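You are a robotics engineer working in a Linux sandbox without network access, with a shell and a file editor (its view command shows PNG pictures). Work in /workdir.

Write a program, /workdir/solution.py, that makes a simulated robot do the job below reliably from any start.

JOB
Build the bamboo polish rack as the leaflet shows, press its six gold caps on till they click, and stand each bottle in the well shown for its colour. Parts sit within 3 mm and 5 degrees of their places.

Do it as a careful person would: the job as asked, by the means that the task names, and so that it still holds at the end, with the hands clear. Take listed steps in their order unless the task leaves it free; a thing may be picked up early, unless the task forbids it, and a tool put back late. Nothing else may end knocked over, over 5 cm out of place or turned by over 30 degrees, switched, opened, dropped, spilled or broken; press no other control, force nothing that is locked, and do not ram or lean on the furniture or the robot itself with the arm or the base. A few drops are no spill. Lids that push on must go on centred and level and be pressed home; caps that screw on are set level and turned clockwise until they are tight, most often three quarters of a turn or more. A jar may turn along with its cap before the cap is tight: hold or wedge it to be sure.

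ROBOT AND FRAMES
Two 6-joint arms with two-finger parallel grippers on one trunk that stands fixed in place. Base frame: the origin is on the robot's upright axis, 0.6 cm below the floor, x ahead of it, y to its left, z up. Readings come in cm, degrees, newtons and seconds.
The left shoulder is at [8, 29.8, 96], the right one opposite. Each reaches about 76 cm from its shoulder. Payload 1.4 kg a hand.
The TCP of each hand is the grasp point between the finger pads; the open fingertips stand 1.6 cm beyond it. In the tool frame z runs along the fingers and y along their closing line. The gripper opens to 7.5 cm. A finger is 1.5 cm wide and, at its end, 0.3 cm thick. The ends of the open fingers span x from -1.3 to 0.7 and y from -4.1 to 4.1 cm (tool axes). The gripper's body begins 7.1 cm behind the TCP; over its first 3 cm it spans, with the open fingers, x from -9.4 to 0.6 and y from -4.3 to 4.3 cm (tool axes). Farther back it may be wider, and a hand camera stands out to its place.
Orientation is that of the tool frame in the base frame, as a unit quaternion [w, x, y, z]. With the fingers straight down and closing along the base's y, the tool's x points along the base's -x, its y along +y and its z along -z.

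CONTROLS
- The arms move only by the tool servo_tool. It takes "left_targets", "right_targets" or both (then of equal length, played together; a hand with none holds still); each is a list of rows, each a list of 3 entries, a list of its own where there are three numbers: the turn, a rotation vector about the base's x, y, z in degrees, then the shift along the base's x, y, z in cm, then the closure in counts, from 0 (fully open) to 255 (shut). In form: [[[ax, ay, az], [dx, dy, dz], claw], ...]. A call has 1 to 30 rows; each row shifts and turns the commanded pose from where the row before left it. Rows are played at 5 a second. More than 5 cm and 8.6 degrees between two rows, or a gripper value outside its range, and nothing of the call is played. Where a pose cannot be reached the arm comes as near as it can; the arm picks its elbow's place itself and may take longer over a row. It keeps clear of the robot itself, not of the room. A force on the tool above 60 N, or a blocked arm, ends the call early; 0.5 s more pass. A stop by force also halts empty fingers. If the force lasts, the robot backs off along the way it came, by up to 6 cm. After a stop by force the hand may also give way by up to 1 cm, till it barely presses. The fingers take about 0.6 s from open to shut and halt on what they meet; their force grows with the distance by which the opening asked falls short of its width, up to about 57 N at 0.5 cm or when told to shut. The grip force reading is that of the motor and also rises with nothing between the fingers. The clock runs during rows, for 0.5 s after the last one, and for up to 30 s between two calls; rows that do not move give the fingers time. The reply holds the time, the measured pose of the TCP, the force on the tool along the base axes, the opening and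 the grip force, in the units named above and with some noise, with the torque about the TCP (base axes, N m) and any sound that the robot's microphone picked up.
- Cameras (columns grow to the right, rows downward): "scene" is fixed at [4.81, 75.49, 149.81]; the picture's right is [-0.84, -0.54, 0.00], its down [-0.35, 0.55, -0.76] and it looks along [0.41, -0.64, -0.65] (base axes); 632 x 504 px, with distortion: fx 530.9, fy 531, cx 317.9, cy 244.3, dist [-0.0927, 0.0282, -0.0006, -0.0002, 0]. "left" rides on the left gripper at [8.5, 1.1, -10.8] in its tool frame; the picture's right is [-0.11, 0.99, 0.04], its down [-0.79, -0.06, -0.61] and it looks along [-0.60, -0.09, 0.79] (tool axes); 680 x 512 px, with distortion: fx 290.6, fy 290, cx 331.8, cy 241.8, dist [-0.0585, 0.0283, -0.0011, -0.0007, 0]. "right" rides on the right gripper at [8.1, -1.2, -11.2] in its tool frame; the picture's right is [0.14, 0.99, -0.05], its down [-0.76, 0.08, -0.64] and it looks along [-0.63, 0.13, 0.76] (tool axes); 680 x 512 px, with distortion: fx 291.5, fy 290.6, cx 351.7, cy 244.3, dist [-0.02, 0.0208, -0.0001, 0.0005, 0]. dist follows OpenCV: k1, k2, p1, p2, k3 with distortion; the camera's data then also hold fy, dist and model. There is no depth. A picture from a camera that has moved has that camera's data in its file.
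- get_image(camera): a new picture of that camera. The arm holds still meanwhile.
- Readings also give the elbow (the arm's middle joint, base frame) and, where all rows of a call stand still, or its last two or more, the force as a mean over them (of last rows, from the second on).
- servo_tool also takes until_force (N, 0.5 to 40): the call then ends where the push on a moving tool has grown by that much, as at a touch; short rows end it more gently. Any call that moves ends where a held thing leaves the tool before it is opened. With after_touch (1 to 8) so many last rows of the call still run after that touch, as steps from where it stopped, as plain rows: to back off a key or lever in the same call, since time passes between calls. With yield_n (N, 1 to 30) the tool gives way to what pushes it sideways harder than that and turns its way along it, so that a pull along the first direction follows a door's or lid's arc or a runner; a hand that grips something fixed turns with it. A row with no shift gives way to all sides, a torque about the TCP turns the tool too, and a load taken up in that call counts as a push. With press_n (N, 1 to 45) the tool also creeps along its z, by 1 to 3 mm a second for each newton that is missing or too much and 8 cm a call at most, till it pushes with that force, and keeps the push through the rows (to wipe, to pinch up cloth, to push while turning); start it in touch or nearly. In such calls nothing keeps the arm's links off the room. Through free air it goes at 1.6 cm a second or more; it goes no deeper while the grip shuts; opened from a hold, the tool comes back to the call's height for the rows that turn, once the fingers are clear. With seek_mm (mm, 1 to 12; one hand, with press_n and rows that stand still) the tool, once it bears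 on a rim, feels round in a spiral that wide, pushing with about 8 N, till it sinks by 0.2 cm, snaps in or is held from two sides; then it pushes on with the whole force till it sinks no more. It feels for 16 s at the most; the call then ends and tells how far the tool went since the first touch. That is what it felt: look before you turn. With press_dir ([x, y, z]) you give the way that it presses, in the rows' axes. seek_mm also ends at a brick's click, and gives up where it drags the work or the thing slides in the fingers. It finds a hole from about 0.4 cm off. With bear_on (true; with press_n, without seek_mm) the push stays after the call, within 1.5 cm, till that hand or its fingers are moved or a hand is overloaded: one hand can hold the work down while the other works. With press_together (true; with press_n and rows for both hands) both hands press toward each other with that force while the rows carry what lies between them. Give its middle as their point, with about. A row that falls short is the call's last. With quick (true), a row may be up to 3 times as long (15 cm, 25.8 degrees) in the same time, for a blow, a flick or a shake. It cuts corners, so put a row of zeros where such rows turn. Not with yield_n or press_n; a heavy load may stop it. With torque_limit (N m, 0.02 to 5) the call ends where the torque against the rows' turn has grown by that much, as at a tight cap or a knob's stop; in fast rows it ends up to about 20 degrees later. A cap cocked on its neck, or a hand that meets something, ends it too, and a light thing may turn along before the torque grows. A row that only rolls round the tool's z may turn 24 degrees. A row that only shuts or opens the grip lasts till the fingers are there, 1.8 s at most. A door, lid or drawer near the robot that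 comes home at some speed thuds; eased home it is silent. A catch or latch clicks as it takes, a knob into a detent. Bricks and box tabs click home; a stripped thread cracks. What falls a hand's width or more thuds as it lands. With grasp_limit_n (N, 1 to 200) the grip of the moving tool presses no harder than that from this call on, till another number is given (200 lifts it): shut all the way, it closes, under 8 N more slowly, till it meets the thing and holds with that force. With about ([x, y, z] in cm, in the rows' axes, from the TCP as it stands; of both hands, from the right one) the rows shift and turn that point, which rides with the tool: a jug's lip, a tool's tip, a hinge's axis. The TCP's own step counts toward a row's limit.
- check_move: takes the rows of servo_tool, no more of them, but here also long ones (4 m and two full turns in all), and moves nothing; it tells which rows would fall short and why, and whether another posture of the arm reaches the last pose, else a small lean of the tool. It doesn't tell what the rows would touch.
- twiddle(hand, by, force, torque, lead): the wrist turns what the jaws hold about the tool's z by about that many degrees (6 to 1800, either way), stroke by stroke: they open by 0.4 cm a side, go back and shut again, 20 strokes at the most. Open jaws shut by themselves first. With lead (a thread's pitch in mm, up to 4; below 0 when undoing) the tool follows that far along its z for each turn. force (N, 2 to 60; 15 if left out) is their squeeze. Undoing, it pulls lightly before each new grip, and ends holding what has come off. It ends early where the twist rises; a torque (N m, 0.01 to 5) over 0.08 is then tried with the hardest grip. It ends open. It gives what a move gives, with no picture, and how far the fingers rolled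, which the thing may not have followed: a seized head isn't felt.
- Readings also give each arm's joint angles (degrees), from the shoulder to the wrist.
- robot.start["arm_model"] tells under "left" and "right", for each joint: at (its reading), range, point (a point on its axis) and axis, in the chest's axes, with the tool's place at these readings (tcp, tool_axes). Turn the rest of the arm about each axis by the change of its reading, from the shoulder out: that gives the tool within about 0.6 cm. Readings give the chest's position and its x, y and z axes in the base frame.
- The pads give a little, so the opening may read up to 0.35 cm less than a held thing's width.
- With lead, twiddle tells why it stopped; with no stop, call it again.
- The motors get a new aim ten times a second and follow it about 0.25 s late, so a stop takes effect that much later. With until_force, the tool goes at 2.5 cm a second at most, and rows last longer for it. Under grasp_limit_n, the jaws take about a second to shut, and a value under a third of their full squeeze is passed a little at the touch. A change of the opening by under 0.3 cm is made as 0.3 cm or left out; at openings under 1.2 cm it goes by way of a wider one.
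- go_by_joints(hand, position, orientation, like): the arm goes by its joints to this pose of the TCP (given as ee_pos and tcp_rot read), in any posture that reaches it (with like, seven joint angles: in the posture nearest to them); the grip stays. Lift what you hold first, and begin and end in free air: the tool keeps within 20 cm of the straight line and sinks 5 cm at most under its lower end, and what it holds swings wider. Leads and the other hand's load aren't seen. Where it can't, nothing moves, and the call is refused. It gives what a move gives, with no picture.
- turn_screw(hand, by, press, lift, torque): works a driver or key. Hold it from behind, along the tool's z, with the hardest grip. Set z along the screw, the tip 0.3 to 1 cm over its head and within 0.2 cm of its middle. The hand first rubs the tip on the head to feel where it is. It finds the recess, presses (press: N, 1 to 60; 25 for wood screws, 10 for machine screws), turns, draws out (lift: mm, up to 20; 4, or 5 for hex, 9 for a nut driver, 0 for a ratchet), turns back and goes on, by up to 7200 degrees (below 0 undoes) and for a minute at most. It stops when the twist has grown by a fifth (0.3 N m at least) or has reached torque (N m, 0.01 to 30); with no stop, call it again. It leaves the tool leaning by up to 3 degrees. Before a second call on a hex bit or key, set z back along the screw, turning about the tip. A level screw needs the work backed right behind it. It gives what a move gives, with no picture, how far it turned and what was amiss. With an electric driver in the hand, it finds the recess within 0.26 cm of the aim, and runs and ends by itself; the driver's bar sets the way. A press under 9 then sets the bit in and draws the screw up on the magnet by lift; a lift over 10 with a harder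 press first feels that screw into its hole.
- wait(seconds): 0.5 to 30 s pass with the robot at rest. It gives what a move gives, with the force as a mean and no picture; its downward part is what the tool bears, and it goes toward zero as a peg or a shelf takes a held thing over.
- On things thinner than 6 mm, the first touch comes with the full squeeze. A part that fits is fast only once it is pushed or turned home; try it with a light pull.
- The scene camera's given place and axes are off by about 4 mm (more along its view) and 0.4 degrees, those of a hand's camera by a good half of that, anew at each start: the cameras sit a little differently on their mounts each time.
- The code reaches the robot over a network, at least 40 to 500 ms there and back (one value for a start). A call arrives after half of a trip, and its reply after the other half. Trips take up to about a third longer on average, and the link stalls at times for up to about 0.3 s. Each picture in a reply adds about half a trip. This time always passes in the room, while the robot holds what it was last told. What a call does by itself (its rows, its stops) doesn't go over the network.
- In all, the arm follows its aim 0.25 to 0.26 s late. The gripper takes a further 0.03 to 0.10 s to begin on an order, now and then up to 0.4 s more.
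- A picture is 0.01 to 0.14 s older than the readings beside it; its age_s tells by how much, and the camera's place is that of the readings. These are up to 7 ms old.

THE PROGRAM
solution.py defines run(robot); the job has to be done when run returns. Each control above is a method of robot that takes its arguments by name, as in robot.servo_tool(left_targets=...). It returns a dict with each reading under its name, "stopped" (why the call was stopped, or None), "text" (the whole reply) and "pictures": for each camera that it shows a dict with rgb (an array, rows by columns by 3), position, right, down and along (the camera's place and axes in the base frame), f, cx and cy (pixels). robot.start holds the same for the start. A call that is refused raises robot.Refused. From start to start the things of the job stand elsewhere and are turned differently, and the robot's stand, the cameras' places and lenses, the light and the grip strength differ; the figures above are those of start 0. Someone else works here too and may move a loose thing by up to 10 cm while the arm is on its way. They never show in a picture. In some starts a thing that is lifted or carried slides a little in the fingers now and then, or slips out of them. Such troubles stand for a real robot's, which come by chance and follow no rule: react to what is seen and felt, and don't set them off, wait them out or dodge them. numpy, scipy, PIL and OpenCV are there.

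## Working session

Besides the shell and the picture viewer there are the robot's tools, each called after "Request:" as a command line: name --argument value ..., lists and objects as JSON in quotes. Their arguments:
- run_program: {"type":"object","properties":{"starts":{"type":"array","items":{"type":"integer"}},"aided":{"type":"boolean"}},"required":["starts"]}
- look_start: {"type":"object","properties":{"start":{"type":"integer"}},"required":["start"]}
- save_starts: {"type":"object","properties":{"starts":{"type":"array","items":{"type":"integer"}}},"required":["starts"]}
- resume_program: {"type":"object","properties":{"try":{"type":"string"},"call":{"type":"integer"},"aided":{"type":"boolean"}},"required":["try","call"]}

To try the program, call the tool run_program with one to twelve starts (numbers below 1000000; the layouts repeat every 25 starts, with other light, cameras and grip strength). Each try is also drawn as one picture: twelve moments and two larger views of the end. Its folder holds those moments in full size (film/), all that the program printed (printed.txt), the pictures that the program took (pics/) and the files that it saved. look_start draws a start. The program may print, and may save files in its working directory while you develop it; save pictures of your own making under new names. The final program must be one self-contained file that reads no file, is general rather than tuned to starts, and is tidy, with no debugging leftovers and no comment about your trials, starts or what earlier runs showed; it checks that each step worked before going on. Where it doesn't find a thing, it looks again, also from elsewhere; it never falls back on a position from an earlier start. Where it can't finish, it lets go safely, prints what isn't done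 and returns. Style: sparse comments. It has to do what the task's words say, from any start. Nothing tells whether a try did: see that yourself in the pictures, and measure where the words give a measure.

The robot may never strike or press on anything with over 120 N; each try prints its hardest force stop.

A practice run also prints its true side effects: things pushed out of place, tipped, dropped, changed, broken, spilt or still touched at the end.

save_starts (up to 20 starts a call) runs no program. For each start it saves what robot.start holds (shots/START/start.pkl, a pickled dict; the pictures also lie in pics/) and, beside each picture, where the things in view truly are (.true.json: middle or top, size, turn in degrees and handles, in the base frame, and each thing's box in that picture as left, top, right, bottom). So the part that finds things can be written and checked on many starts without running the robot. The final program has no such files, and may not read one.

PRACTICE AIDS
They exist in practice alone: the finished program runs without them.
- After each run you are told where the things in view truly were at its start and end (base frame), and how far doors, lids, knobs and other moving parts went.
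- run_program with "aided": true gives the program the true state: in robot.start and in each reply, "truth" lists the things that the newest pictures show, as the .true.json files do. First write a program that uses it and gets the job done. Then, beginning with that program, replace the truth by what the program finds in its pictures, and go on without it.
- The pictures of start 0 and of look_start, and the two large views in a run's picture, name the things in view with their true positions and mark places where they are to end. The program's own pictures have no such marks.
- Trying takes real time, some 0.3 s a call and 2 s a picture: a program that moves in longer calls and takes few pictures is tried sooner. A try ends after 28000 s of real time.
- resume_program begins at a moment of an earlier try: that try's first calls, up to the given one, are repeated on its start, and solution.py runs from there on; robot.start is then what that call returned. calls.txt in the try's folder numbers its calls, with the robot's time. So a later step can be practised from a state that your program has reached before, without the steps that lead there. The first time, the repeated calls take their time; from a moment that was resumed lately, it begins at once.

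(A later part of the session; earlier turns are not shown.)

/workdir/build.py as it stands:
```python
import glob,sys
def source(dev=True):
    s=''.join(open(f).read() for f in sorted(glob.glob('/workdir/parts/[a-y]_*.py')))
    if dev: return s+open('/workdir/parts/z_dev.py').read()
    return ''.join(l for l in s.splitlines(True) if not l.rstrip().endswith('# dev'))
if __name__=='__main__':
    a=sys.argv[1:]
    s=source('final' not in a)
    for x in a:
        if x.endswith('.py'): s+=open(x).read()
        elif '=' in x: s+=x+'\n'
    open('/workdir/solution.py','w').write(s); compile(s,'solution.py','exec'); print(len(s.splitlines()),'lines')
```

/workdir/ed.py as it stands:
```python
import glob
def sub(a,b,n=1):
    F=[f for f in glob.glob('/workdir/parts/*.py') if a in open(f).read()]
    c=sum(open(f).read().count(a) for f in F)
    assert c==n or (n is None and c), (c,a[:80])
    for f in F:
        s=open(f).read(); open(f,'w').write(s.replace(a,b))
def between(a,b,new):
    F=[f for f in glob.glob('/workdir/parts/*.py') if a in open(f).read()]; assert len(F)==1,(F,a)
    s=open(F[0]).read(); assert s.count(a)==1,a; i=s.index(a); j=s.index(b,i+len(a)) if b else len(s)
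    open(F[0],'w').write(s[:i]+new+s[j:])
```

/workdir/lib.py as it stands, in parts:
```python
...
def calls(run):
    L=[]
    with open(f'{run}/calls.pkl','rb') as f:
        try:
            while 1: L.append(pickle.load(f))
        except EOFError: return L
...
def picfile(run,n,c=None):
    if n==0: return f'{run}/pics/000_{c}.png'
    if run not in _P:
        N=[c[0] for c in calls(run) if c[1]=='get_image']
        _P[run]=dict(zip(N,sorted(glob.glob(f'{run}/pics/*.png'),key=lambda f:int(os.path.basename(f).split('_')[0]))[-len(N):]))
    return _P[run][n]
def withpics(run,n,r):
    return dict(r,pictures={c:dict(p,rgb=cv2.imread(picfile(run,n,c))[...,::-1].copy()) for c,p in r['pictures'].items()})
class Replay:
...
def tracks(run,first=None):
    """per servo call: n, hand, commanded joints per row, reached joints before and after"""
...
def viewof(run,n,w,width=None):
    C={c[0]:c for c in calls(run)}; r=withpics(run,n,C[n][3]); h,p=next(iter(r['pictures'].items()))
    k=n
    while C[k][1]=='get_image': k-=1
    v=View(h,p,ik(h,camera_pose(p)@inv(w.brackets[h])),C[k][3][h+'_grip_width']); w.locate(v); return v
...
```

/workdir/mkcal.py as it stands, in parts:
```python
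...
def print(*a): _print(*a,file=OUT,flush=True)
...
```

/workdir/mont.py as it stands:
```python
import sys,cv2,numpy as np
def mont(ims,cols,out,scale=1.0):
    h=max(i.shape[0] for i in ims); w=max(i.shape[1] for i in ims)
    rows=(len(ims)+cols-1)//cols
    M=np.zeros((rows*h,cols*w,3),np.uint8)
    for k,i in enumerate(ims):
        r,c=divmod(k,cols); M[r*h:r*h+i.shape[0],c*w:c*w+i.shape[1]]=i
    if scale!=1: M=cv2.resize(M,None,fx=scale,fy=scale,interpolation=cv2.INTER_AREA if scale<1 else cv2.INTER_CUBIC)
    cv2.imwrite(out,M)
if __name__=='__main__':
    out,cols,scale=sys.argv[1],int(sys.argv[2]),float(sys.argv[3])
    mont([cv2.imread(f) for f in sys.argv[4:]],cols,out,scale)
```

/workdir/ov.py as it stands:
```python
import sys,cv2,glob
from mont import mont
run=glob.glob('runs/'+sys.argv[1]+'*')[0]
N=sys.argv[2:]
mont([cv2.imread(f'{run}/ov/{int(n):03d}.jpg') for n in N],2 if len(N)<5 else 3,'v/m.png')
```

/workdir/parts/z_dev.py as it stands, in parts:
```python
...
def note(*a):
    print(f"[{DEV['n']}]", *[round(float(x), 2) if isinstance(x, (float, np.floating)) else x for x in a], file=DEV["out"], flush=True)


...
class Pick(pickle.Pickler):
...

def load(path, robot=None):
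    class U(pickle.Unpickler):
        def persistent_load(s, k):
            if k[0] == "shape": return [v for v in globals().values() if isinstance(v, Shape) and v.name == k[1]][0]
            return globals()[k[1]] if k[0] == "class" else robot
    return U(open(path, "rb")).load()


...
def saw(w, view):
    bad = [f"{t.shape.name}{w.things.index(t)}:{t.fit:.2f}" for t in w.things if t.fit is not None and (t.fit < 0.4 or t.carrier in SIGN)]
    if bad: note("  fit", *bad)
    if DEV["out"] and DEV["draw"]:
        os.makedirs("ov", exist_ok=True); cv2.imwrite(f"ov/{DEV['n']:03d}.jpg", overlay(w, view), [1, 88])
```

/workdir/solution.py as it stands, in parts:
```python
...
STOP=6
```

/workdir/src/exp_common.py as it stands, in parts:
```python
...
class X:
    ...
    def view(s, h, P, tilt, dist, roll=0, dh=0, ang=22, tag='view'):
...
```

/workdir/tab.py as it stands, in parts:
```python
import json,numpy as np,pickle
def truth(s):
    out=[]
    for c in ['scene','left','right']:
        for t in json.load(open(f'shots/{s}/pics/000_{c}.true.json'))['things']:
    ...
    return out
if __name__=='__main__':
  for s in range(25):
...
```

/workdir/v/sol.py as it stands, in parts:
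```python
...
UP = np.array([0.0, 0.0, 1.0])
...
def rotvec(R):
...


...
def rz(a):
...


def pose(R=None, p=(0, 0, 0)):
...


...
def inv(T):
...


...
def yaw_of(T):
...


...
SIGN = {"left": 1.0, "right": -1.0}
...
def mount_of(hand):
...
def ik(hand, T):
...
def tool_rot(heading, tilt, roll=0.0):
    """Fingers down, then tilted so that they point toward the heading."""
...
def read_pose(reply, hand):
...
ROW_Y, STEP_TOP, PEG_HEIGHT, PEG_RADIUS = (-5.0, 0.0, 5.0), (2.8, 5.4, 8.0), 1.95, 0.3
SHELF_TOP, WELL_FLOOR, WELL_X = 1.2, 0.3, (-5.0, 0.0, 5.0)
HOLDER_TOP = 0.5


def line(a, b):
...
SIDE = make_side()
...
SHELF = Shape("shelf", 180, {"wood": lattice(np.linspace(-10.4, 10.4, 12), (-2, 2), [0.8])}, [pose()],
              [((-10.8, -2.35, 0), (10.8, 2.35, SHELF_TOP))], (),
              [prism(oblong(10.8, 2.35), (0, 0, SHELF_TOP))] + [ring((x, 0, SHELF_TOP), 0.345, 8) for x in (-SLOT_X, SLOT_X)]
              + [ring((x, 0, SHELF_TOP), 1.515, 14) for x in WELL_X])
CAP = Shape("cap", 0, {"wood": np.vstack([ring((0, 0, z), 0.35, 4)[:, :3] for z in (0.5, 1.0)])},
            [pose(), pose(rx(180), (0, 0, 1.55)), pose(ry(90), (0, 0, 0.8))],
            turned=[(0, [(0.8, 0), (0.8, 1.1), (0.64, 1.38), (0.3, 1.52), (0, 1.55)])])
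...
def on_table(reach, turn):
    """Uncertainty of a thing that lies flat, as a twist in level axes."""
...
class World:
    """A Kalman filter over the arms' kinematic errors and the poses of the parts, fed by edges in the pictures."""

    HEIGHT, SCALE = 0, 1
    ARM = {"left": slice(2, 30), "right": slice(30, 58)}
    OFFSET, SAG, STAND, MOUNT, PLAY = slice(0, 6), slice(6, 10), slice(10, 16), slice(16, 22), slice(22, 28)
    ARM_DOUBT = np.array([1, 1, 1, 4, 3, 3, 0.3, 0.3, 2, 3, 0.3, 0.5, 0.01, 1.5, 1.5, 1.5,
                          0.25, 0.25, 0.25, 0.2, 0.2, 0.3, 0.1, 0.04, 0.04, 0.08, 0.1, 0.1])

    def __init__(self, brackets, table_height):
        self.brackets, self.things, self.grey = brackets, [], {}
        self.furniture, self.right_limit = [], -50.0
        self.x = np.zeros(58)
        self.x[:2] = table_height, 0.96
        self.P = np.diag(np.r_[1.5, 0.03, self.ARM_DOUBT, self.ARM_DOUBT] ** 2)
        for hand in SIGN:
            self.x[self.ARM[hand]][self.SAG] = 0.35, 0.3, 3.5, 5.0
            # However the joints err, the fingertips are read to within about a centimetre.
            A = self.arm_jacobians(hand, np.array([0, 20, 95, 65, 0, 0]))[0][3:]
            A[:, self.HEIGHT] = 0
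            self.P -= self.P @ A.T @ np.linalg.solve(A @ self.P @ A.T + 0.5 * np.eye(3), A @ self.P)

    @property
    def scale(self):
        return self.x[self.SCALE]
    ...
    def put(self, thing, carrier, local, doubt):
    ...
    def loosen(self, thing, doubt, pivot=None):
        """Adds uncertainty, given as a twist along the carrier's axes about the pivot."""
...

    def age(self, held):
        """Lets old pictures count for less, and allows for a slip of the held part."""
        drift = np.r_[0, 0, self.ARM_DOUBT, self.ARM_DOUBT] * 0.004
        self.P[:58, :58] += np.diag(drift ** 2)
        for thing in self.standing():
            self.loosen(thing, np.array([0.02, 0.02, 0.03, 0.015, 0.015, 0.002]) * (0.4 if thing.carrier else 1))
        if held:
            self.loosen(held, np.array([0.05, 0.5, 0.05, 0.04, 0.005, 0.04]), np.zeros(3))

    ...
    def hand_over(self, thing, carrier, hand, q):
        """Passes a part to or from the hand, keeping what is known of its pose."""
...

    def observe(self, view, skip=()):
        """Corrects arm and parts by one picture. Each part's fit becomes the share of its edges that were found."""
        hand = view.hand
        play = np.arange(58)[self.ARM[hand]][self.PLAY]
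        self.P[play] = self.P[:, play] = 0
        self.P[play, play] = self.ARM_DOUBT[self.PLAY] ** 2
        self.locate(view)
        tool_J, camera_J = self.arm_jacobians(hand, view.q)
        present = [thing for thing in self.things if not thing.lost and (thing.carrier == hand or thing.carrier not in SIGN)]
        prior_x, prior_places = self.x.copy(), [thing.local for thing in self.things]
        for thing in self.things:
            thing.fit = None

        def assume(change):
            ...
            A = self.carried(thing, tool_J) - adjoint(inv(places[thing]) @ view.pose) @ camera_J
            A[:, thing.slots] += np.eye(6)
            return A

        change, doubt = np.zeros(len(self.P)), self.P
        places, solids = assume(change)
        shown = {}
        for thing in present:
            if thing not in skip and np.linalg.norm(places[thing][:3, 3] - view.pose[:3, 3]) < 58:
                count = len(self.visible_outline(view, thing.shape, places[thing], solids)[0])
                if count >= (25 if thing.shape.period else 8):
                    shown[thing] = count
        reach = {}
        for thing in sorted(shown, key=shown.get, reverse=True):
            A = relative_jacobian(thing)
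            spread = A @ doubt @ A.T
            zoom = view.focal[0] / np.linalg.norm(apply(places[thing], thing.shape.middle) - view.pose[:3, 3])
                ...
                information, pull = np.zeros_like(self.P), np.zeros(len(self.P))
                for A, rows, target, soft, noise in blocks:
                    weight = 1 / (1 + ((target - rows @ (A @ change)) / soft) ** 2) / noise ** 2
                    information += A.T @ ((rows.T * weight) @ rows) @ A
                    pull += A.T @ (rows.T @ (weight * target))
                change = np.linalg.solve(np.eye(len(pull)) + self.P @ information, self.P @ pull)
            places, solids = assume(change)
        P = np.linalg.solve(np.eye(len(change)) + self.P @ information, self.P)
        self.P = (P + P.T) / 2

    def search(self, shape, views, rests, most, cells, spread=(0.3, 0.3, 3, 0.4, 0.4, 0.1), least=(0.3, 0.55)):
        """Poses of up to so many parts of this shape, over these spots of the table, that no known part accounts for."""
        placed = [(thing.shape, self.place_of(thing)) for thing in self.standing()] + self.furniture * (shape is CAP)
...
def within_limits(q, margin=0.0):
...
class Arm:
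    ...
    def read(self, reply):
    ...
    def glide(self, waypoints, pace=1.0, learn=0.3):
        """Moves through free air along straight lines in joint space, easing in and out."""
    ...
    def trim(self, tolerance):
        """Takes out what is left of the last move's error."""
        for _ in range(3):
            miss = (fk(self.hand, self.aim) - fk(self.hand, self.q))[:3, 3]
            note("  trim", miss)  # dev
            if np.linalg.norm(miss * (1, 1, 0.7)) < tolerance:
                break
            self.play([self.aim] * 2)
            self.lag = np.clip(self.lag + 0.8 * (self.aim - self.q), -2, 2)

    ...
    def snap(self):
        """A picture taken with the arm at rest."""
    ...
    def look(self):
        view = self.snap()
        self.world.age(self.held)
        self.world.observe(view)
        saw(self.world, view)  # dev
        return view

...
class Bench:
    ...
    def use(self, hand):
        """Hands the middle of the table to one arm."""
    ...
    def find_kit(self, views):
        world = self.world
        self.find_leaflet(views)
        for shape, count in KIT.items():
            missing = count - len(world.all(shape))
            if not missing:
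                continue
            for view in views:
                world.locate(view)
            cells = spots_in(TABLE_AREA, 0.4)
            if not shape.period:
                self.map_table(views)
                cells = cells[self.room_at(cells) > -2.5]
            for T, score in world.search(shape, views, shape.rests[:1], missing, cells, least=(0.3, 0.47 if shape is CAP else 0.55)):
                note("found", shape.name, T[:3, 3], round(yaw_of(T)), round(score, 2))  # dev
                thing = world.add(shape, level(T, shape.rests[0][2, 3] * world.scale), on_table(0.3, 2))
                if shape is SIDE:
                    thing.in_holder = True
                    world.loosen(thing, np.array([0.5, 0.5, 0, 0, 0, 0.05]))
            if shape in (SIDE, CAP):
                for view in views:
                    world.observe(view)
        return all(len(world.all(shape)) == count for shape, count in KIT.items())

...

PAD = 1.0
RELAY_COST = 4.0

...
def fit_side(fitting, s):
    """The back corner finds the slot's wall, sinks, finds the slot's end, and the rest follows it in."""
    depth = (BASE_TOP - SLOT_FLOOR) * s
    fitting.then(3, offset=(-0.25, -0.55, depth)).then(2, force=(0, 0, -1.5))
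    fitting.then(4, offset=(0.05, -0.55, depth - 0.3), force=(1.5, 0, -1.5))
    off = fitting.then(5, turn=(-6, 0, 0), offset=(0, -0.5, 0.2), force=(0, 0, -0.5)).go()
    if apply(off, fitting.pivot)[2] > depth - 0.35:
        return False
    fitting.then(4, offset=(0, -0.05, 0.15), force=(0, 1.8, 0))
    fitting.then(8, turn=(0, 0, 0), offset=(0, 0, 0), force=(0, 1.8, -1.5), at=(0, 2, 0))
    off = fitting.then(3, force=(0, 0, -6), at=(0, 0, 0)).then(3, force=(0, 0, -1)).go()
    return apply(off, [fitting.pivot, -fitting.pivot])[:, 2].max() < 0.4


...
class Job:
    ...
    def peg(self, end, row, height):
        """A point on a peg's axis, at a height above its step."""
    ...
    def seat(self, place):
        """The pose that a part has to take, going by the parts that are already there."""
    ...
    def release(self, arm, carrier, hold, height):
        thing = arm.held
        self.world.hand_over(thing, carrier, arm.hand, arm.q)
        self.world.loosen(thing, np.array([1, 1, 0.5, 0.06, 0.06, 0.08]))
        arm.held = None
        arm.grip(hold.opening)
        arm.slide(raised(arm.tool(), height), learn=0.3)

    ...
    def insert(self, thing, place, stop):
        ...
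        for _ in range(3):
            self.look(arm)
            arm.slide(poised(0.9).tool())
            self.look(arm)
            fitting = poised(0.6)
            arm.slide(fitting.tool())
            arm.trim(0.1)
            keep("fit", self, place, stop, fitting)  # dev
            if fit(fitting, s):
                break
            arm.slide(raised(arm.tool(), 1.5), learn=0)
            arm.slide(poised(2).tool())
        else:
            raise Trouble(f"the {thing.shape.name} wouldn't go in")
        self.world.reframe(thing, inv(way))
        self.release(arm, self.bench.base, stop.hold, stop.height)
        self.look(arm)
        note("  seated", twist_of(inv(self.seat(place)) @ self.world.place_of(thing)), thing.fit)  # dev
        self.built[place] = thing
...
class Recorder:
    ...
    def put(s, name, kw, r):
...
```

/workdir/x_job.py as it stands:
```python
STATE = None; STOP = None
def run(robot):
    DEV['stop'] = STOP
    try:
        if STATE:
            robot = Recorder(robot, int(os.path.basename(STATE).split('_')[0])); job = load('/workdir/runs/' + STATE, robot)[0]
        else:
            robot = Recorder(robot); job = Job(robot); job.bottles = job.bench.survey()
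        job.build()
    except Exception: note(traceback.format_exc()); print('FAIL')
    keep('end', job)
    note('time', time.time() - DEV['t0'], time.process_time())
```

```bash
cd /workdir && python3 - <<'E'
from ed import *
sub("0.1, 0.04, 0.04, 0.08, 0.1, 0.1])","0.12, 0.05, 0.05, 0.1, 0.14, 0.14])")
sub('''    def observe(self, view, skip=()):
        """Corrects arm and parts by one picture. Each part's fit becomes the share of its edges that were found."""
''','''    def track(self, view):
        """Observes a picture. Where parts don't fit, it tries again, doubting first those parts, then the arm."""
        def snapshot():
            return self.x.copy(), self.P.copy(), [(thing.local, thing.fit) for thing in self.things], view.pose, view.play

        def restore(state):
            self.x, self.P, view.pose, view.play = state[0].copy(), state[1].copy(), *state[3:]
            for thing, (thing.local, thing.fit) in zip(self.things, state[2]):
                pass

        before = snapshot()
        quality = self.observe(view)
        best = snapshot()
        for doubt_arm in (True, False):
            misfits = [thing for thing in self.things if thing.fit is not None and thing.fit < (0.55 if thing.shape.period else 0.35)]
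            if not misfits or doubt_arm and quality > 0.65:
                continue
            restore(before)
            if doubt_arm:
                self.P *= 6
            else:
                for thing in misfits:
                    if thing.carrier in SIGN:
                        self.loosen(thing, np.array([1, 5, 1, 0.4, 0.05, 0.4]), PAD * UP)
                    else:
                        self.loosen(thing, np.array([1.5, 1.5, 0.5, 0.1, 0.1, 0.15]) if thing.carrier or thing.in_holder else on_table(0.6, 3))
            other = self.observe(view, 4 if doubt_arm else 1)
            note("  retrack", doubt_arm, [t.shape.name for t in misfits], quality, other)  # dev
            if other > quality and np.mean([thing.fit or 0 for thing in misfits]) > 0.15 + np.mean([best[2][self.things.index(thing)][1] for thing in misfits]):
                quality, best = other, snapshot()
            restore(best)

    def observe(self, view, slack=1):
        """Corrects arm and parts by one picture. Each part's fit becomes the share of its edges that were found."""
''')
sub("self.P[play, play] = self.ARM_DOUBT[self.PLAY] ** 2","self.P[play, play] = (slack * self.ARM_DOUBT[self.PLAY]) ** 2")
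sub("if thing not in skip and np.linalg.norm","if np.linalg.norm")
sub("""        self.P = (P + P.T) / 2
""","""        self.P = (P + P.T) / 2
        counts = {thing: min(count, 80) for thing, count in shown.items() if thing.fit is not None}
        return sum(thing.fit * count for thing, count in counts.items()) / max(1, sum(counts.values()))
""")
sub("""            for thing, (thing.local, thing.fit) in zip(self.things, state[2]):
                pass
""","""            for thing, (local, fit) in zip(self.things, state[2]):
                thing.local, thing.fit = local, fit
""")
sub("doubting first those parts, then the arm","doubting first the arm, then those parts")
sub("        self.world.observe(view)\n        saw(","        self.world.track(view)\n        saw(")
sub("""            if shape in (SIDE, CAP):
""","""            if shape in (SIDE, CAP):
                world.fade(2)
""")
sub("                self.P *= 6\n","                self.fade(6)\n")
sub("    def age(self, held):",'''    def fade(self, factor):
        """Trusts all that was learnt that many times less, though no less than at the start."""
        self.P = self.P * factor
        A = np.eye(len(self.P))[:58]
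        self.P -= self.P @ A.T @ np.linalg.solve(A @ self.P @ A.T + self.first_doubt / (1 - 1 / factor), A @ self.P)

    def age(self, held):''')
sub("""A @ self.P)

    @property""","""A @ self.P)
        self.first_doubt = self.P.copy()

    @property""")
sub("PAD = 1.0\n","")
sub("HOLDER_TOP = 0.5\n","HOLDER_TOP = 0.5\nPAD = 1.0\n")
sub("force=(0, 1.8, 0))","force=(0, 1.2, 0))")
sub("force=(0, 1.8, -1.5), at","force=(0, 1.0, -1.5), at")
sub("""            if fit(fitting, s):
                break
""","""            fitted = fit(fitting, s)
            self.world.loosen(self.bench.base, on_table(0.15, 0.6))
            if fitted:
                break
""")
sub("""        self.world.hand_over(thing, carrier, arm.hand, arm.q)
""","""        self.world.hand_over(thing, carrier, arm.hand, arm.q)
""")
E
cat > t26.py <<'E'
from lib import *
f=sorted(glob.glob('runs/017_start10/state/*step.pkl'))[-1]
j=load(f)[0]; w=j.world; w.first_doubt=World(w.brackets,74.5).first_doubt
with open(f,'wb') as o: Pick(o).dump((j,))
v=viewof('runs/017_start10',106,w); w.track(v); print([t.fit for t in w.things if t.fit]); print(w.x[w.ARM['right']])
E
python3 - <<'E'
import re
s=open('/workdir/parts/z_dev.py').read()
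s=s.replace("def load(path, robot=None):","class Fake: pass\n\n\ndef load(path, robot=Fake()):")
open('/workdir/parts/z_dev.py','w').write(s)
E
python3 t26.py;  python3 build.py x_job.py STOP=6 'STATE="017_start10/state/103_step.pkl"'
```

```text
[0]   retrack True ['shelf', 'shelf', 'shelf', 'cap'] 0.22 0.96
[np.float64(0.9880239520958084), np.float64(1.0), np.float64(0.976), np.float64(0.6875), np.float64(0.875), np.float64(0.9166666666666666)]
[-0.08 -0.07 -0.12  6.03  1.23  0.01  0.62  0.18  4.12  6.09 -0.36 -0.9  -0.    2.01  0.41 -0.78 -0.03  0.2   0.14  0.03  0.06  0.43  0.23 -0.07  0.13  0.19  0.12 -0.02]
1836 lines
```

Request:
resume_program --try "017_start10" --call 103

```text
start 10: the program ran to its end; ended at 332 s after 90 calls; force stops 0; side effects: none; picture: runs/018_start10/film.png
truly, at the start (base frame, cm): rack base middle [39.8, -3.5, 75.0], turned -100.0 degrees; stepped side middle [44.3, 24.0, 79.4], turned 169.0 degrees; stepped side middle [49.1, 23.1, 79.4], turned 169.0 degrees; bamboo shelf middle [24.2, -31.9, 74.8], turned -90.0 degrees; gel polish bottle middle [29.6, 34.2, 77.5], turned -10.0 degrees; gel polish bottle middle [21.5, 30.4, 77.5], turned 23.0 degrees; gel polish bottle middle [29.3, 39.3, 77.5], turned -132.0 degrees; bamboo shelf middle [31.3, -31.5, 74.8], turned -86.0 degrees; gel polish bottle middle [43.3, 38.1, 77.5], turned -38.0 degrees; gel polish bottle middle [36.5, 39.9, 77.5], turned -50.0 degrees; gel polish bottle middle [24.9, 11.6, 77.5], turned 15.0 degrees; bamboo shelf middle [39.1, -32.5, 74.8], turned -78.0 degrees; gel polish bottle middle [21.3, 19.5, 77.5], turned 19.0 degrees; gel polish bottle middle [24.0, 24.6, 77.5], turned 85.0 degrees; gel polish bottle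 middle [32.2, 15.4, 77.5], turned -63.0 degrees; locking cap middle [51.5, -21.4, 74.9], turned 32.0 degrees
truly, at the end (base frame, cm): rack base middle [40.3, -3.6, 75.0], turned -100.0 degrees; stepped side middle [38.7, -12.4, 79.6], turned -100.0 degrees; stepped side middle [41.9, 5.1, 79.6], turned -100.0 degrees; bamboo shelf middle [35.7, -2.8, 78.1], turned 80.0 degrees; gel polish bottle middle [29.6, 34.2, 77.5], turned -10.0 degrees; gel polish bottle middle [21.5, 30.4, 77.5], turned 23.0 degrees; gel polish bottle middle [29.3, 39.3, 77.5], turned -132.0 degrees; bamboo shelf middle [40.3, -3.6, 80.6], turned 80.0 degrees; gel polish bottle middle [43.3, 38.1, 77.5], turned -38.0 degrees; gel polish bottle middle [36.5, 39.9, 77.5], turned -50.0 degrees; gel polish bottle middle [24.9, 11.6, 77.5], turned 15.0 degrees; bamboo shelf middle [44.9, -4.5, 83.0], turned 80.0 degrees; gel polish bottle middle [21.3, 19.5, 77.5], turned 19.0 degrees; gel polish bottle middle [24.0, 24.6, 77.5], turned 85.0 degrees; gel polish bottle middle [32.2, 15.4, 77.5], turned -63.0 degrees; locking cap middle [51.5, -21.4, 74.9], turned 32.0 degrees
```

```bash
cd /workdir && cat > log.sh <<'E'
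#!/bin/bash
d=$(ls -d /workdir/runs/${1:-[0-9]}* | tail -1); echo $d; grep -v " found " $d/out.txt | cut -c1-${W:-170} | tail -${2:-100}
E
chmod +x log.sh; ./log.sh
```

```text
/workdir/runs/018_start10
[103] CARRY shelf (0,) right tilt 0 [0.   0.   0.85] 1.48 0.07 True
[106]   retrack True ['shelf', 'shelf', 'shelf'] 0.25 0.96
[107]   trim [-0.12  0.07  0.09]
[108]   trim [0.07 0.02 0.06]
[109]   grip 4.35 4.45 55.9
[111]   fit shelf3:0.98
[114]   fit shelf3:0.96
[116]   fit shelf3:0.95
[117]   trim [ 0.1  -0.02 -0.  ]
[118]   at [-0.46 -0.2  -0.28] [ 0.06 -0.01  0.77] F [-2.0, -2.7, -0.1] asked (0, 0, 0) (0, 0, np.float64(1.0456960383832186)) (0, 0.3, -1.5) [0. 0. 0.]
[119]   at [-0.15  0.15 -0.2 ] [-0.01 -0.04 -0.07] F [1.1, 1.1, 0.8] asked (0, 0, 0) (0, 0, 0) (0, 0, -1) [0. 0. 0.]
[122]   seated [-0.29  0.31 -0.22 -0.03 -0.04 -0.01] 0.92
[122] CARRY shelf (1,) right tilt 0 [0.   0.   0.85] 0.34 0.09 True
[125]   trim [-0.08  0.07  0.01]
[126]   grip 4.35 4.45 56.4
[128]   fit shelf2:0.98
[131]   fit shelf2:0.93
[133]   fit shelf2:0.81
[134]   trim [ 0.01  0.02 -0.04]
[135]   at [ 0.12 -0.23 -0.21] [0.1  0.04 0.64] F [-2.4, -2.4, -1.0] asked (0, 0, 0) (0, 0, np.float64(1.045634114371005)) (0, 0.3, -1.5) [0. 0. 0.]
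[136]   at [ 0.26 -0.06 -0.05] [ 0.15 -0.01 -0.04] F [-3.6, -2.6, 0.7] asked (0, 0, 0) (0, 0, 0) (0, 0, -1) [0. 0. 0.]
[139]   seated [ 0.34  0.46  0.07  0.02 -0.04 -0.08] 0.89
[139] CARRY shelf (2,) right tilt 0 [0.   0.   0.85] 0.21 0.1 True
[142]   trim [0.09 0.09 0.06]
[143]   trim [0.07 0.04 0.08]
[144]   grip 4.35 4.45 56.4
[146]   fit shelf1:0.98
[148]   fit shelf1:0.91
[150]   fit shelf1:0.88
[151]   trim [ 0.08 -0.07  0.18]
[152]   trim [ 0.08 -0.01  0.06]
[153]   at [2.32 0.23 0.45] [-0.08  0.89  1.69] F [-6.9, -4.6, 1.2] asked (0, 0, 0) (0, 0, np.float64(1.0456136858707452)) (0, 0.3, -1.5) [0. 0. 0.]
[156]   fit shelf1:0.88
[158]   fit shelf1:0.88
[159]   trim [-0.09 -0.1  -0.11]
[160]   trim [0.03 0.01 0.17]
[161]   trim [ 0.03 -0.02  0.09]
[162]   at [ 1.81 -0.26  0.71] [0.   0.69 1.63] F [-6.0, -5.7, 1.9] asked (0, 0, 0) (0, 0, np.float64(1.0456136858707452)) (0, 0.3, -1.5) [0. 0. 0.]
[165]   fit shelf1:0.89
[167]   fit shelf1:0.89
[168]   trim [ 0.02 -0.03 -0.12]
[169]   at [ 0.29  0.31 -0.07] [0.02 0.51 0.71] F [-3.9, -2.8, -0.9] asked (0, 0, 0) (0, 0, np.float64(1.0456136858707452)) (0, 0.3, -1.5) [0. 0. 0.]
[170]   at [0.57 0.22 0.03] [-0.06  0.33 -0.03] F [6.1, 4.2, 0.5] asked (0, 0, 0) (0, 0, 0) (0, 0, -1) [0. 0. 0.]
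[173]   retrack True ['shelf', 'shelf', 'bottle', 'bottle', 'bottle'] 0.41 0.93
[173]   seated [ 0.43  0.   -0.22  0.2  -0.08 -0.1 ] 0.88
[173] CARRY cap (2, -1) right tilt 24 [0.   0.   0.99] 0.04 0.16 True
[176]   trim [-0.18  0.   -0.04]
[177]   trim [-0.16  0.05 -0.06]
[178]   trim [-0.11  0.1  -0.05]
[180]   grip 1.4 1.52 55.7
[187]   trim [0.11 0.07 0.08]
[188]   trim [-0.02  0.01  0.06]
[189]   at [ 0.19  0.13 -0.08] [-0.04  0.12  0.09] F [3.2, 2.1, -0.1] asked (0, 0, 0) (0, 0, np.float64(0.11045150182135155)) (0, 0.3, -1.5) [0. 0. 0.]
[190]   at [-0.3   0.05  0.08] [-0.03  0.05  0.14] F [-2.9, -3.0, -3.1] asked (0, 0, 0) (0, 0, 0.2) (0, 0, -1) [0. 0. 0.]
[193]   seated [-0.35  0.12  0.15 -0.02  0.02  0.13] 0.94
[193] time 274.34 6.12
```

```bash
cd /workdir && python3 ov.py 018 133 150 173 186
```

```text
(no output)
```

```bash
cd /workdir && ls runs/018_start10/ov | tail -8 | xargs; python3 ov.py 018 133 150 173 $(ls runs/018_start10/ov | tail -2 | head -1 | cut -c1-3)
```

```text
165.jpg 167.jpg 173.jpg 175.jpg 182.jpg 184.jpg 186.jpg 193.jpg
```

View /workdir/v/m.png

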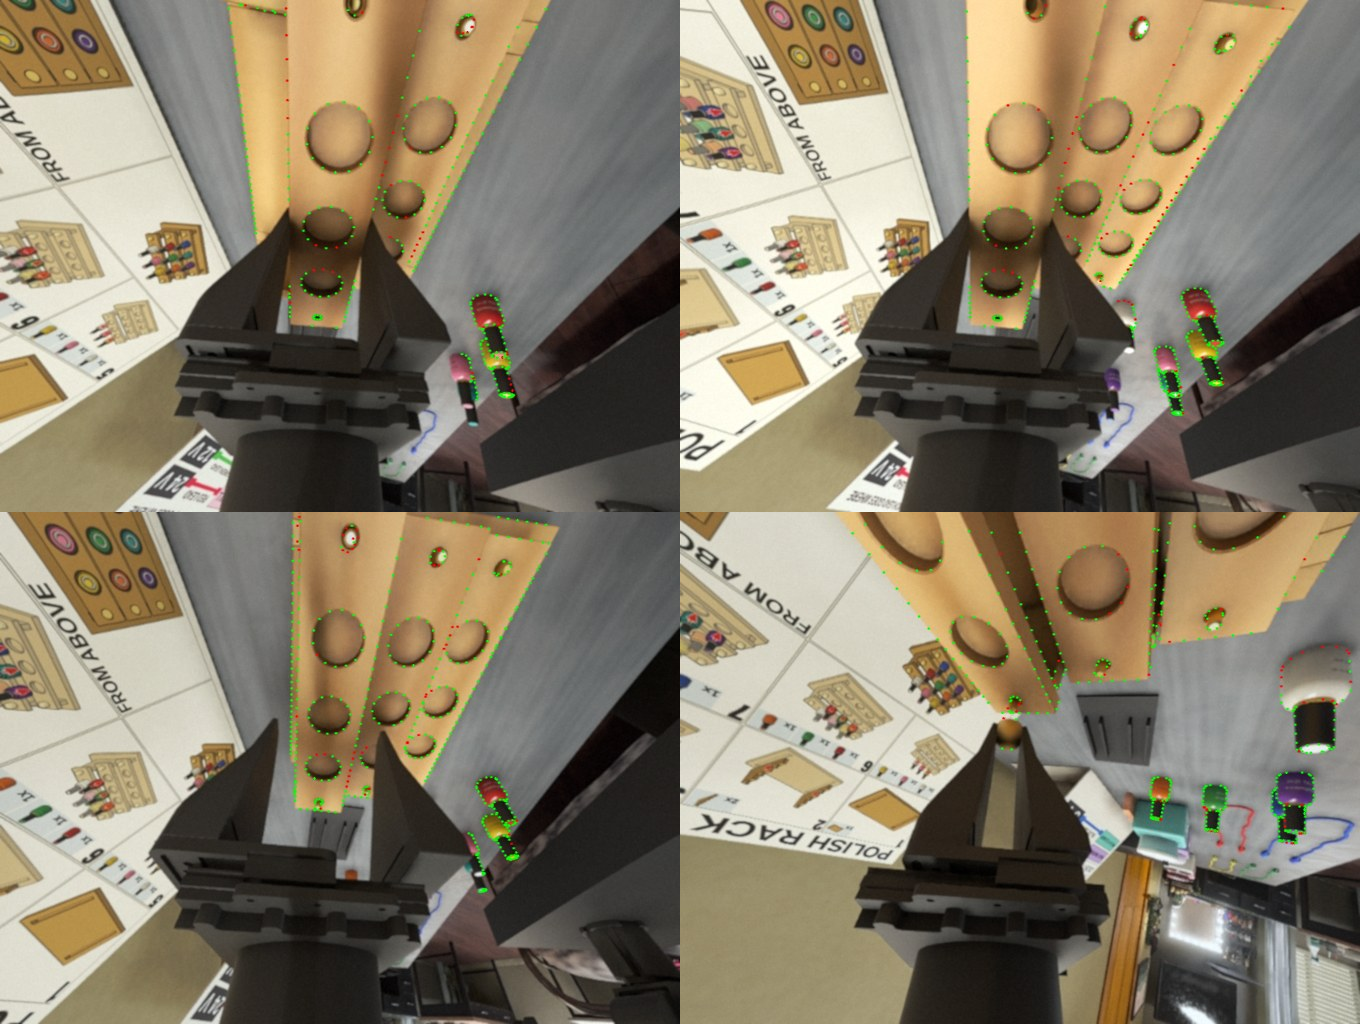

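```bash
cd /workdir && python3 - <<'E'
from lib import *
T=tracks('runs/018_start10',('runs/017_start10',103))
for n,h,Q,q0,q in T:
    if n in (134,135,136,152,153,161,162,168,169,170,171,172): print(n,Q[-1],q, Q[:,3].max().round(1), Q[:,2].min().round(1))
run='runs/018_start10'
F=sorted(glob.glob(run+'/state/*.pkl')); 
for f in F:
    j=load(f)[0]; w=j.world; print(f[-12:],w.x[w.ARM['right']][22:],j.bench.base.local[:3,3],[j.peg(e,2,PEG_HEIGHT) for e in(-1,1)])
w=load(run+'/state/168_fit.pkl')[0].world
mont([cv2.resize(cv2.imread(picfile(run,n))[:128,270:440],None,fx=2.6,fy=2.6,interpolation=2) for n in (116,133,150,158,167,173)],3,'v/m.png')
E
```

```text
134 [ 46.92  37.21  86.39  43.78   7.08 -33.65] [ 46.68  37.27  85.69  44.6    6.73 -33.92] 44.5 85.9
135 [ 42.66  45.    76.06  52.3   -2.06 -37.21] [ 42.68  44.97  76.01  52.71  -2.11 -37.13] 52.3 76.1
136 [ 42.76  45.65  77.49  50.52  -2.24 -37.09] [ 42.72  45.06  77.44  50.97  -2.1  -37.24] 52.3 76.1
152 [ 42.    42.08  71.93  52.89   7.29 -38.54] [ 41.91  42.04  71.91  53.23   6.72 -38.62] 52.9 71.9
153 [ 38.15  51.93  57.35  64.28  -1.55 -42.02] [ 38.22  50.76  57.26  64.07  -0.29 -42.49] 64.3 57.3
161 [ 42.06  42.18  71.61  53.32   7.1  -38.46] [ 41.92  42.09  71.92  53.06   6.84 -38.63] 53.3 71.6
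162 [ 38.21  52.12  56.79  65.01  -1.73 -42.09] [ 38.36  51.29  56.51  65.09  -0.26 -42.61] 65.0 56.8
168 [ 41.91  42.36  71.44  53.28   7.38 -38.51] [ 41.89  41.99  71.61  53.36   6.83 -38.67] 53.9 71.0
169 [ 38.11  52.47  56.66  64.86  -1.47 -42.04] [ 37.86  52.24  56.72  64.56  -1.74 -42.28] 64.9 56.7
170 [ 38.21  52.7   58.71  62.9   -1.62 -41.93] [ 38.2   52.1   58.69  62.61  -1.48 -42.04] 64.9 56.7
171 [ 38.21  52.7   58.71  62.9   -1.62 -41.93] [ 38.05  52.22  58.7   62.95  -1.49 -42.2 ] 62.9 58.7
172 [ 37.84  51.3   51.6   70.48  -0.97 -42.33] [ 37.72  51.4   52.01  70.32  -1.06 -42.4 ] 70.5 51.6
103_step.pkl [-0.05 -0.01 -0.02 -0.06  0.05 -0.02] [39.74 -3.53 -0.01] [array([46.11,  4.41, 10.26]), array([ 43.02, -13.07,  10.12])]
/117_fit.pkl [ 0.06 -0.03  0.01  0.08 -0.03  0.03] [39.9  -3.55 -0.02] [array([46.23,  4.39, 10.27]), array([ 43.15, -13.09,  10.11])]
122_step.pkl [ 0.04 -0.01  0.    0.02 -0.06 -0.02] [39.94 -3.58 -0.02] [array([46.25,  4.36, 10.15]), array([ 43.16, -13.1 ,  10.12])]
/134_fit.pkl [-0.05  0.02  0.01 -0.04  0.06  0.01] [39.95 -3.56 -0.02] [array([46.24,  4.39, 10.16]), array([ 43.17, -13.08,  10.13])]
139_step.pkl [-0.03  0.02  0.02  0.02  0.   -0.05] [39.96 -3.65 -0.01] [array([46.23,  4.32, 10.15]), array([ 43.16, -13.14,  10.16])]
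/152_fit.pkl [-0.08  0.02  0.01  0.02 -0.03  0.01] [39.95 -3.6  -0.01] [array([46.19,  4.39, 10.15]), array([ 43.15, -13.08,  10.17])]
/161_fit.pkl [-0.02  0.    0.    0.01 -0.01  0.  ] [39.96 -3.56 -0.02] [array([46.18,  4.44, 10.15]), array([ 43.16, -13.03,  10.18])]
/168_fit.pkl [0.02 0.   0.   0.01 0.   0.03] [39.98 -3.54 -0.01] [array([46.2 ,  4.46, 10.15]), array([ 43.17, -13.  ,  10.19])]
173_step.pkl [ 0.36  0.08  0.14  0.35 -0.17 -0.31] [40.27 -3.44  0.03] [array([46.49,  4.69, 10.09]), array([ 43.67, -12.82,  10.26])]
/188_fit.pkl [ 0.01 -0.02 -0.01 -0.01 -0.03 -0.09] [40.09 -3.47 -0.01] [array([46.41,  4.59, 10.  ]), array([ 43.4 , -12.9 ,  10.22])]
/193_end.pkl [ 0.13  0.03  0.04  0.11 -0.02 -0.02] [40.09 -3.49 -0.01] [array([46.44,  4.57, 10.  ]), array([ 43.4 , -12.94,  10.23])]
193_step.pkl [ 0.13  0.03  0.04  0.11 -0.02 -0.02] [40.09 -3.49 -0.01] [array([46.44,  4.57, 10.  ]), array([ 43.4 , -12.94,  10.23])]
```

View /workdir/v/m.png

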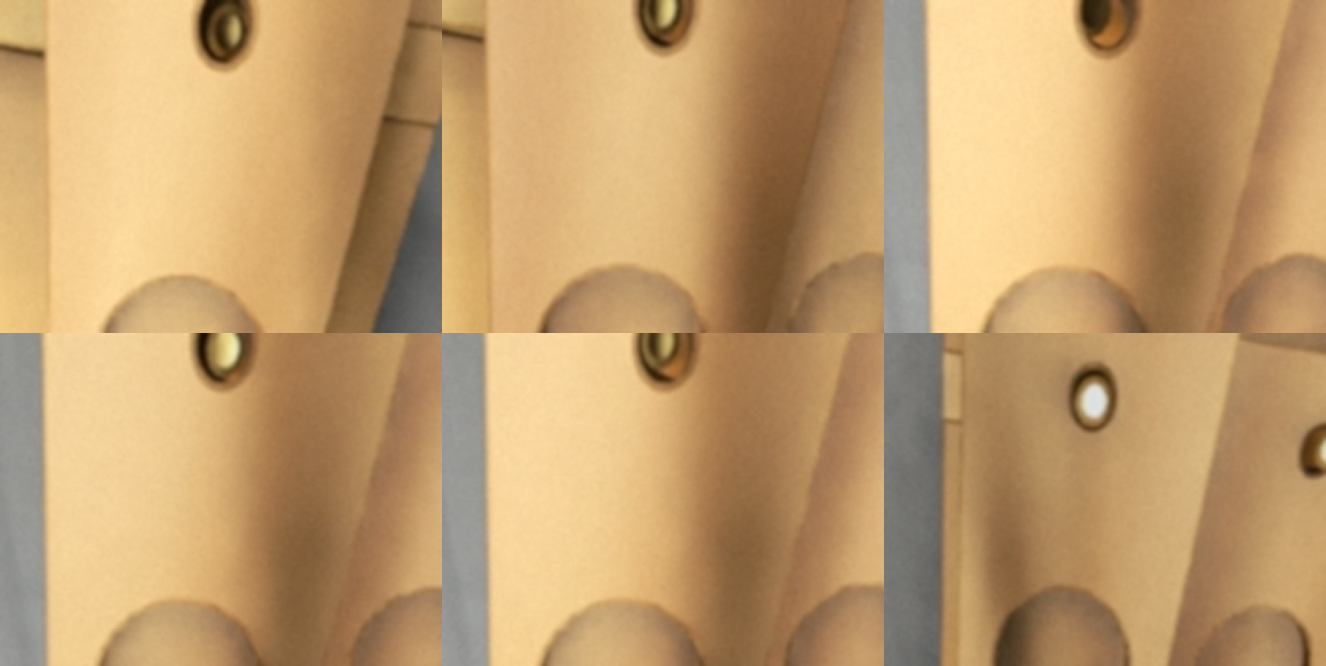

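```bash
cd /workdir && python3 - <<'E'
from lib import *
run='runs/017_start10'
for f in sorted(glob.glob(run+'/state/*.pkl'))[1:]:
    j=load(f)[0]; print(f[-12:],j.bench.base.local[:3,3])
for c in calls(run):
    if c[0]>60 and 'truth' in c[3]: print(c[0],[t['centre'][:2] for t in c[3]['truth'] if 'base' in t['name']],end=';')
print()
run='runs/018_start10'
for n in (150,158,167,173,184,186,193):
    j=load(run+'/state/168_fit.pkl')[0]; w=j.world
    for t in w.things:
        if t.carrier=='right' and n>170: w.put(t,j.bench.base,inv(j.bench.base.local)@j.seat((SHELF,2)),np.array([.3,.3,.3,.1,.1,.1]))
    w.loosen(j.bench.base,on_table(.5,2)); v=viewof(run,n,w); print(n,w.observe(v),j.bench.base.local[:3,3],yaw_of(j.bench.base.local),v.play)
E
```

```text
064_step.pkl [39.57 -3.49 -0.01]
/078_fit.pkl [39.58 -3.48 -0.01]
083_step.pkl [39.59 -3.49 -0.01]
/098_fit.pkl [39.7  -3.53 -0.01]
103_step.pkl [39.74 -3.53 -0.01]
/106_end.pkl [39.74 -3.53 -0.01]
61 [[39.8, -3.5]];62 [[39.8, -3.5]];63 [[39.8, -3.5]];64 [[39.8, -3.5]];65 [[39.8, -3.5]];66 [[39.8, -3.5]];67 [[39.8, -3.5]];68 [[39.8, -3.5]];69 [[39.8, -3.5]];70 [[39.8, -3.5]];71 [[39.8, -3.5]];72 [[39.8, -3.5]];73 [[39.8, -3.5]];74 [[39.8, -3.5]];75 [[39.8, -3.5]];76 [[39.8, -3.5]];77 [[39.8, -3.5]];78 [[39.8, -3.5]];79 [[39.8, -3.5]];80 [[40.1, -3.6]];81 [[40.1, -3.6]];82 [[40.1, -3.6]];83 [[40.1, -3.6]];84 [[40.1, -3.6]];85 [[40.1, -3.6]];86 [[40.1, -3.6]];87 [[40.1, -3.6]];88 [[40.1, -3.6]];89 [[40.1, -3.6]];90 [[40.1, -3.6]];91 [[40.1, -3.6]];92 [[40.1, -3.6]];93 [[40.1, -3.6]];94 [[40.1, -3.6]];95 [[40.1, -3.6]];96 [[40.1, -3.6]];97 [[40.1, -3.6]];98 [[40.1, -3.6]];99 [[40.1, -3.6]];100 [[40.3, -3.6]];101 [[40.3, -3.6]];102 [[40.3, -3.6]];103 [[40.3, -3.6]];104 [[40.3, -3.6]];105 [[40.3, -3.6]];106 [[40.3, -3.6]];
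150 0.8910522059255139 [39.95 -3.55 -0.01] -100.37527735632523 [-0.02  0.   -0.   -0.   -0.01  0.01]
158 0.8873292170759347 [39.96 -3.54 -0.01] -100.4669091834263 [-0.01 -0.   -0.    0.01 -0.01  0.01]
167 0.8963166702210588 [39.99 -3.54 -0.01] -100.4931740289909 [ 0.01  0.    0.   -0.    0.    0.01]
173 0.6872624147582103 [40.73 -3.43  0.03] -100.57739664607817 [ 0.03  0.06  0.03 -0.04 -0.09  0.01]
184 0.8289221458508831 [39.89 -3.52 -0.01] -100.94645853261612 [-0.03  0.01 -0.   -0.04  0.    0.05]
186 0.8601447197846029 [39.92 -3.46 -0.02] -100.81064321045432 [ 0.02 -0.03 -0.03 -0.04  0.01  0.02]
193 0.7836500181517816 [40.16 -3.55 -0.  ] -100.73603704047736 [ 0.09  0.04  0.03  0.01 -0.04 -0.08]
```

```bash
cd /workdir && python3 - <<'E'
from lib import *
run='runs/018_start10'; C={c[0]:c for c in calls(run)}
for n in (122,139,148,150,167,173,175,182,184,186,193):
    j=load(run+'/state/168_fit.pkl')[0]; w=j.world
    for t in w.things:
        if t.carrier=='right' and n>170: w.put(t,j.bench.base,inv(j.bench.base.local)@j.seat((SHELF,2)),np.array([.3,.3,.3,.1,.1,.1]))
        elif t.carrier=='right' and n<140: t.lost=True
    v=viewof(run,n,w); T0=v.pose.copy(); k=w.observe(v,12); print(n,round(k,2),v.q.round(0),v.play,rotvec(v.pose[:3,:3]@T0[:3,:3].T),(v.pose-T0)[:3,3],C[n][3]['pictures']['right']['age_s'],v.q-ik('right',read_pose(C[n-1][3],'right')))
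print(C[172][3]['text'][-330:])
E
```

```text
122 0.63 [ 48.  39.  86.  49.  -2. -32.] [ 0.29 -0.05  0.09 -0.09  0.27  0.06] [-0.15 -0.22  0.24] [-0.1   0.11  0.02] 0.101 [ 0.01 -0.03  0.02 -0.01  0.   -0.05]
139 0.92 [ 43.  43.  74.  56.  -2. -37.] [ 0.18  0.01 -0.03 -0.04  0.15  0.03] [-0.07 -0.15  0.14] [-0.04  0.1   0.01] 0.104 [ 0.08 -0.08  0.09 -0.06  0.07  0.11]
148 0.91 [ 42.  41.  67.  59.   6. -39.] [ 0.01  0.14 -0.27  0.15  0.05  0.02] [-0.04 -0.02 -0.01] [0.03 0.04 0.02] 0.117 [-0.01 -0.14  0.19 -0.18 -0.06 -0.06]
150 0.89 [ 42.  42.  72.  54.   6. -39.] [-0.03  0.1  -0.18  0.11 -0.03 -0.03] [-0.    0.04 -0.01] [0.04 0.01 0.  ] 0.099 [ 0.03  0.03 -0.06  0.04 -0.04 -0.  ]
167 0.9 [ 42.  42.  71.  54.   7. -39.] [ 0.03 -0.01  0.03 -0.01  0.01  0.05] [-0.01 -0.01 -0.02] [-0.02  0.02 -0.  ] 0.1 [-0.07 -0.01 -0.03  0.04  0.01 -0.07]
173 0.9 [ 38.  51.  52.  70.  -1. -42.] [ 0.39 -0.51  1.43 -0.11 -0.24  0.23] [-0.3   0.76  0.15] [-0.46  0.04 -0.13] 0.119 [ 0.04  0.01 -0.05  0.    0.08 -0.05]
175 0.86 [-25.  32. 107.  10.   1.   5.] [-0.1  -0.09  0.06  0.12 -0.16  0.12] [ 0.21 -0.01 -0.14] [-0.06  0.01  0.04] 0.096 [ 0.11  0.04 -0.06  0.08  0.09 -0.01]
182 0.48 [-24.  32. 107.  13.   1.   4.] [ 0.08 -0.03  0.08  0.45 -0.1   0.94] [ 0.59  0.25 -0.75] [-0.04  0.3   0.05] 0.117 [ 0.07 -0.02 -0.07  0.11  0.1   0.05]
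184 0.83 [46. 34. 82. 25.  8. -9.] [-0.09  0.06  0.1  -0.4  -0.17 -0.15] [ 0.21 -0.1   0.11] [ 0.11  0.01 -0.1 ] 0.098 [-0.02 -0.13  0.21 -0.21  0.02  0.02]
186 0.85 [46. 35. 86. 20.  8. -9.] [ 0.03 -0.2   0.17 -0.2   0.15 -0.16] [ 0.06 -0.32  0.09] [ 0.02 -0.03  0.06] 0.099 [ 0.04 -0.07  0.07 -0.06  0.09  0.03]
193 0.84 [40. 44. 62. 44. -6. -8.] [ 0.24 -0.07  0.53 -0.33 -0.1   0.1 ] [0.06 0.13 0.17] [-0.19  0.08 -0.17] 0.107 [ 0.02 -0.09  0.13 -0.06  0.02 -0.  ]
que: [-0.03, 0.0, 0.01]
right_grip_width: 5.95
right_grasp_force: 0.1
right_joint angles: [37.7, 51.4, 0.0, 52.0, 70.3, 89.0, -42.5]
right_elbow: [23.88, -16.1, 112.49]
right joints allow a turn about the tool's z of: [160.0, -70.0]
chest position: [0.0, 0.0, 95.99]
chest axes: [[1.0, 0.0, 0.0], [0.0, 1.0, 0.0], [0.0, 0.0, 1.0]]
```

```bash
cd /workdir
cat > x_cal.py <<'E'
def run(robot):
    robot = Recorder(robot, 64); job = load('/workdir/runs/017_start10/state/064_step.pkl', robot)[0]; arm = job.bench.use('right')
    for tilt, z, radii in ((6, 88, (40, 44, 47, 49, 51, 52.5, 51, 49, 47, 44, 40)), (8, 99, (40, 44, 46, 40)), (25, 85, (50, 55, 58, 60, 55))):
        for r in radii:
            q = ik('right', pose(tool_rot(38, tilt, -40), mount_of('right') + rz(38) @ (r, 0, z - 96)))
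            if within_limits(q):
                arm.glide([q], 0.7); arm.snap(); note(r, arm.q)
E
python3 build.py x_cal.py
```

```text
1829 lines
```

Request:
resume_program --try "017_start10" --call 64 --aided true

```text
start 10: the program ran to its end; ended at 134 s after 30 calls; force stops 0; side effects: none; picture: runs/019_start10/film.png
truly, at the start (base frame, cm): rack base middle [39.8, -3.5, 75.0], turned -100.0 degrees; stepped side middle [44.3, 24.0, 79.4], turned 169.0 degrees; stepped side middle [49.1, 23.1, 79.4], turned 169.0 degrees; bamboo shelf middle [24.2, -31.9, 74.8], turned -90.0 degrees; gel polish bottle middle [29.6, 34.2, 77.5], turned -10.0 degrees; gel polish bottle middle [21.5, 30.4, 77.5], turned 23.0 degrees; gel polish bottle middle [29.3, 39.3, 77.5], turned -132.0 degrees; bamboo shelf middle [31.3, -31.5, 74.8], turned -86.0 degrees; gel polish bottle middle [43.3, 38.1, 77.5], turned -38.0 degrees; gel polish bottle middle [36.5, 39.9, 77.5], turned -50.0 degrees; gel polish bottle middle [24.9, 11.6, 77.5], turned 15.0 degrees; bamboo shelf middle [39.1, -32.5, 74.8], turned -78.0 degrees; gel polish bottle middle [21.3, 19.5, 77.5], turned 19.0 degrees; gel polish bottle middle [24.0, 24.6, 77.5], turned 85.0 degrees; gel polish bottle middle [32.2, 15.4, 77.5], turned -63.0 degrees; locking cap middle [51.5, -21.4, 74.9], turned 32.0 degrees
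truly, at the end (base frame, cm): rack base middle [39.8, -3.5, 75.0], turned -100.0 degrees; stepped side middle [44.3, 24.0, 79.4], turned 169.0 degrees; stepped side middle [49.1, 23.1, 79.4], turned 169.0 degrees; bamboo shelf middle [24.2, -31.9, 74.8], turned -90.0 degrees; gel polish bottle middle [29.6, 34.2, 77.5], turned -10.0 degrees; gel polish bottle middle [21.5, 30.4, 77.5], turned 23.0 degrees; gel polish bottle middle [29.3, 39.3, 77.5], turned -132.0 degrees; bamboo shelf middle [31.3, -31.5, 74.8], turned -86.0 degrees; gel polish bottle middle [43.3, 38.1, 77.5], turned -38.0 degrees; gel polish bottle middle [24.9, 11.6, 77.5], turned 15.0 degrees; bamboo shelf middle [39.1, -32.5, 74.8], turned -78.0 degrees; gel polish bottle middle [21.3, 19.5, 77.5], turned 19.0 degrees; gel polish bottle middle [24.0, 24.6, 77.5], turned 85.0 degrees; gel polish bottle middle [32.2, 15.4, 77.5], turned -63.0 degrees; locking cap middle [51.5, -21.4, 74.9], turned 32.0 degrees; locking cap middle [47.5, -24.1, 74.9], turned 106.0 degrees
```

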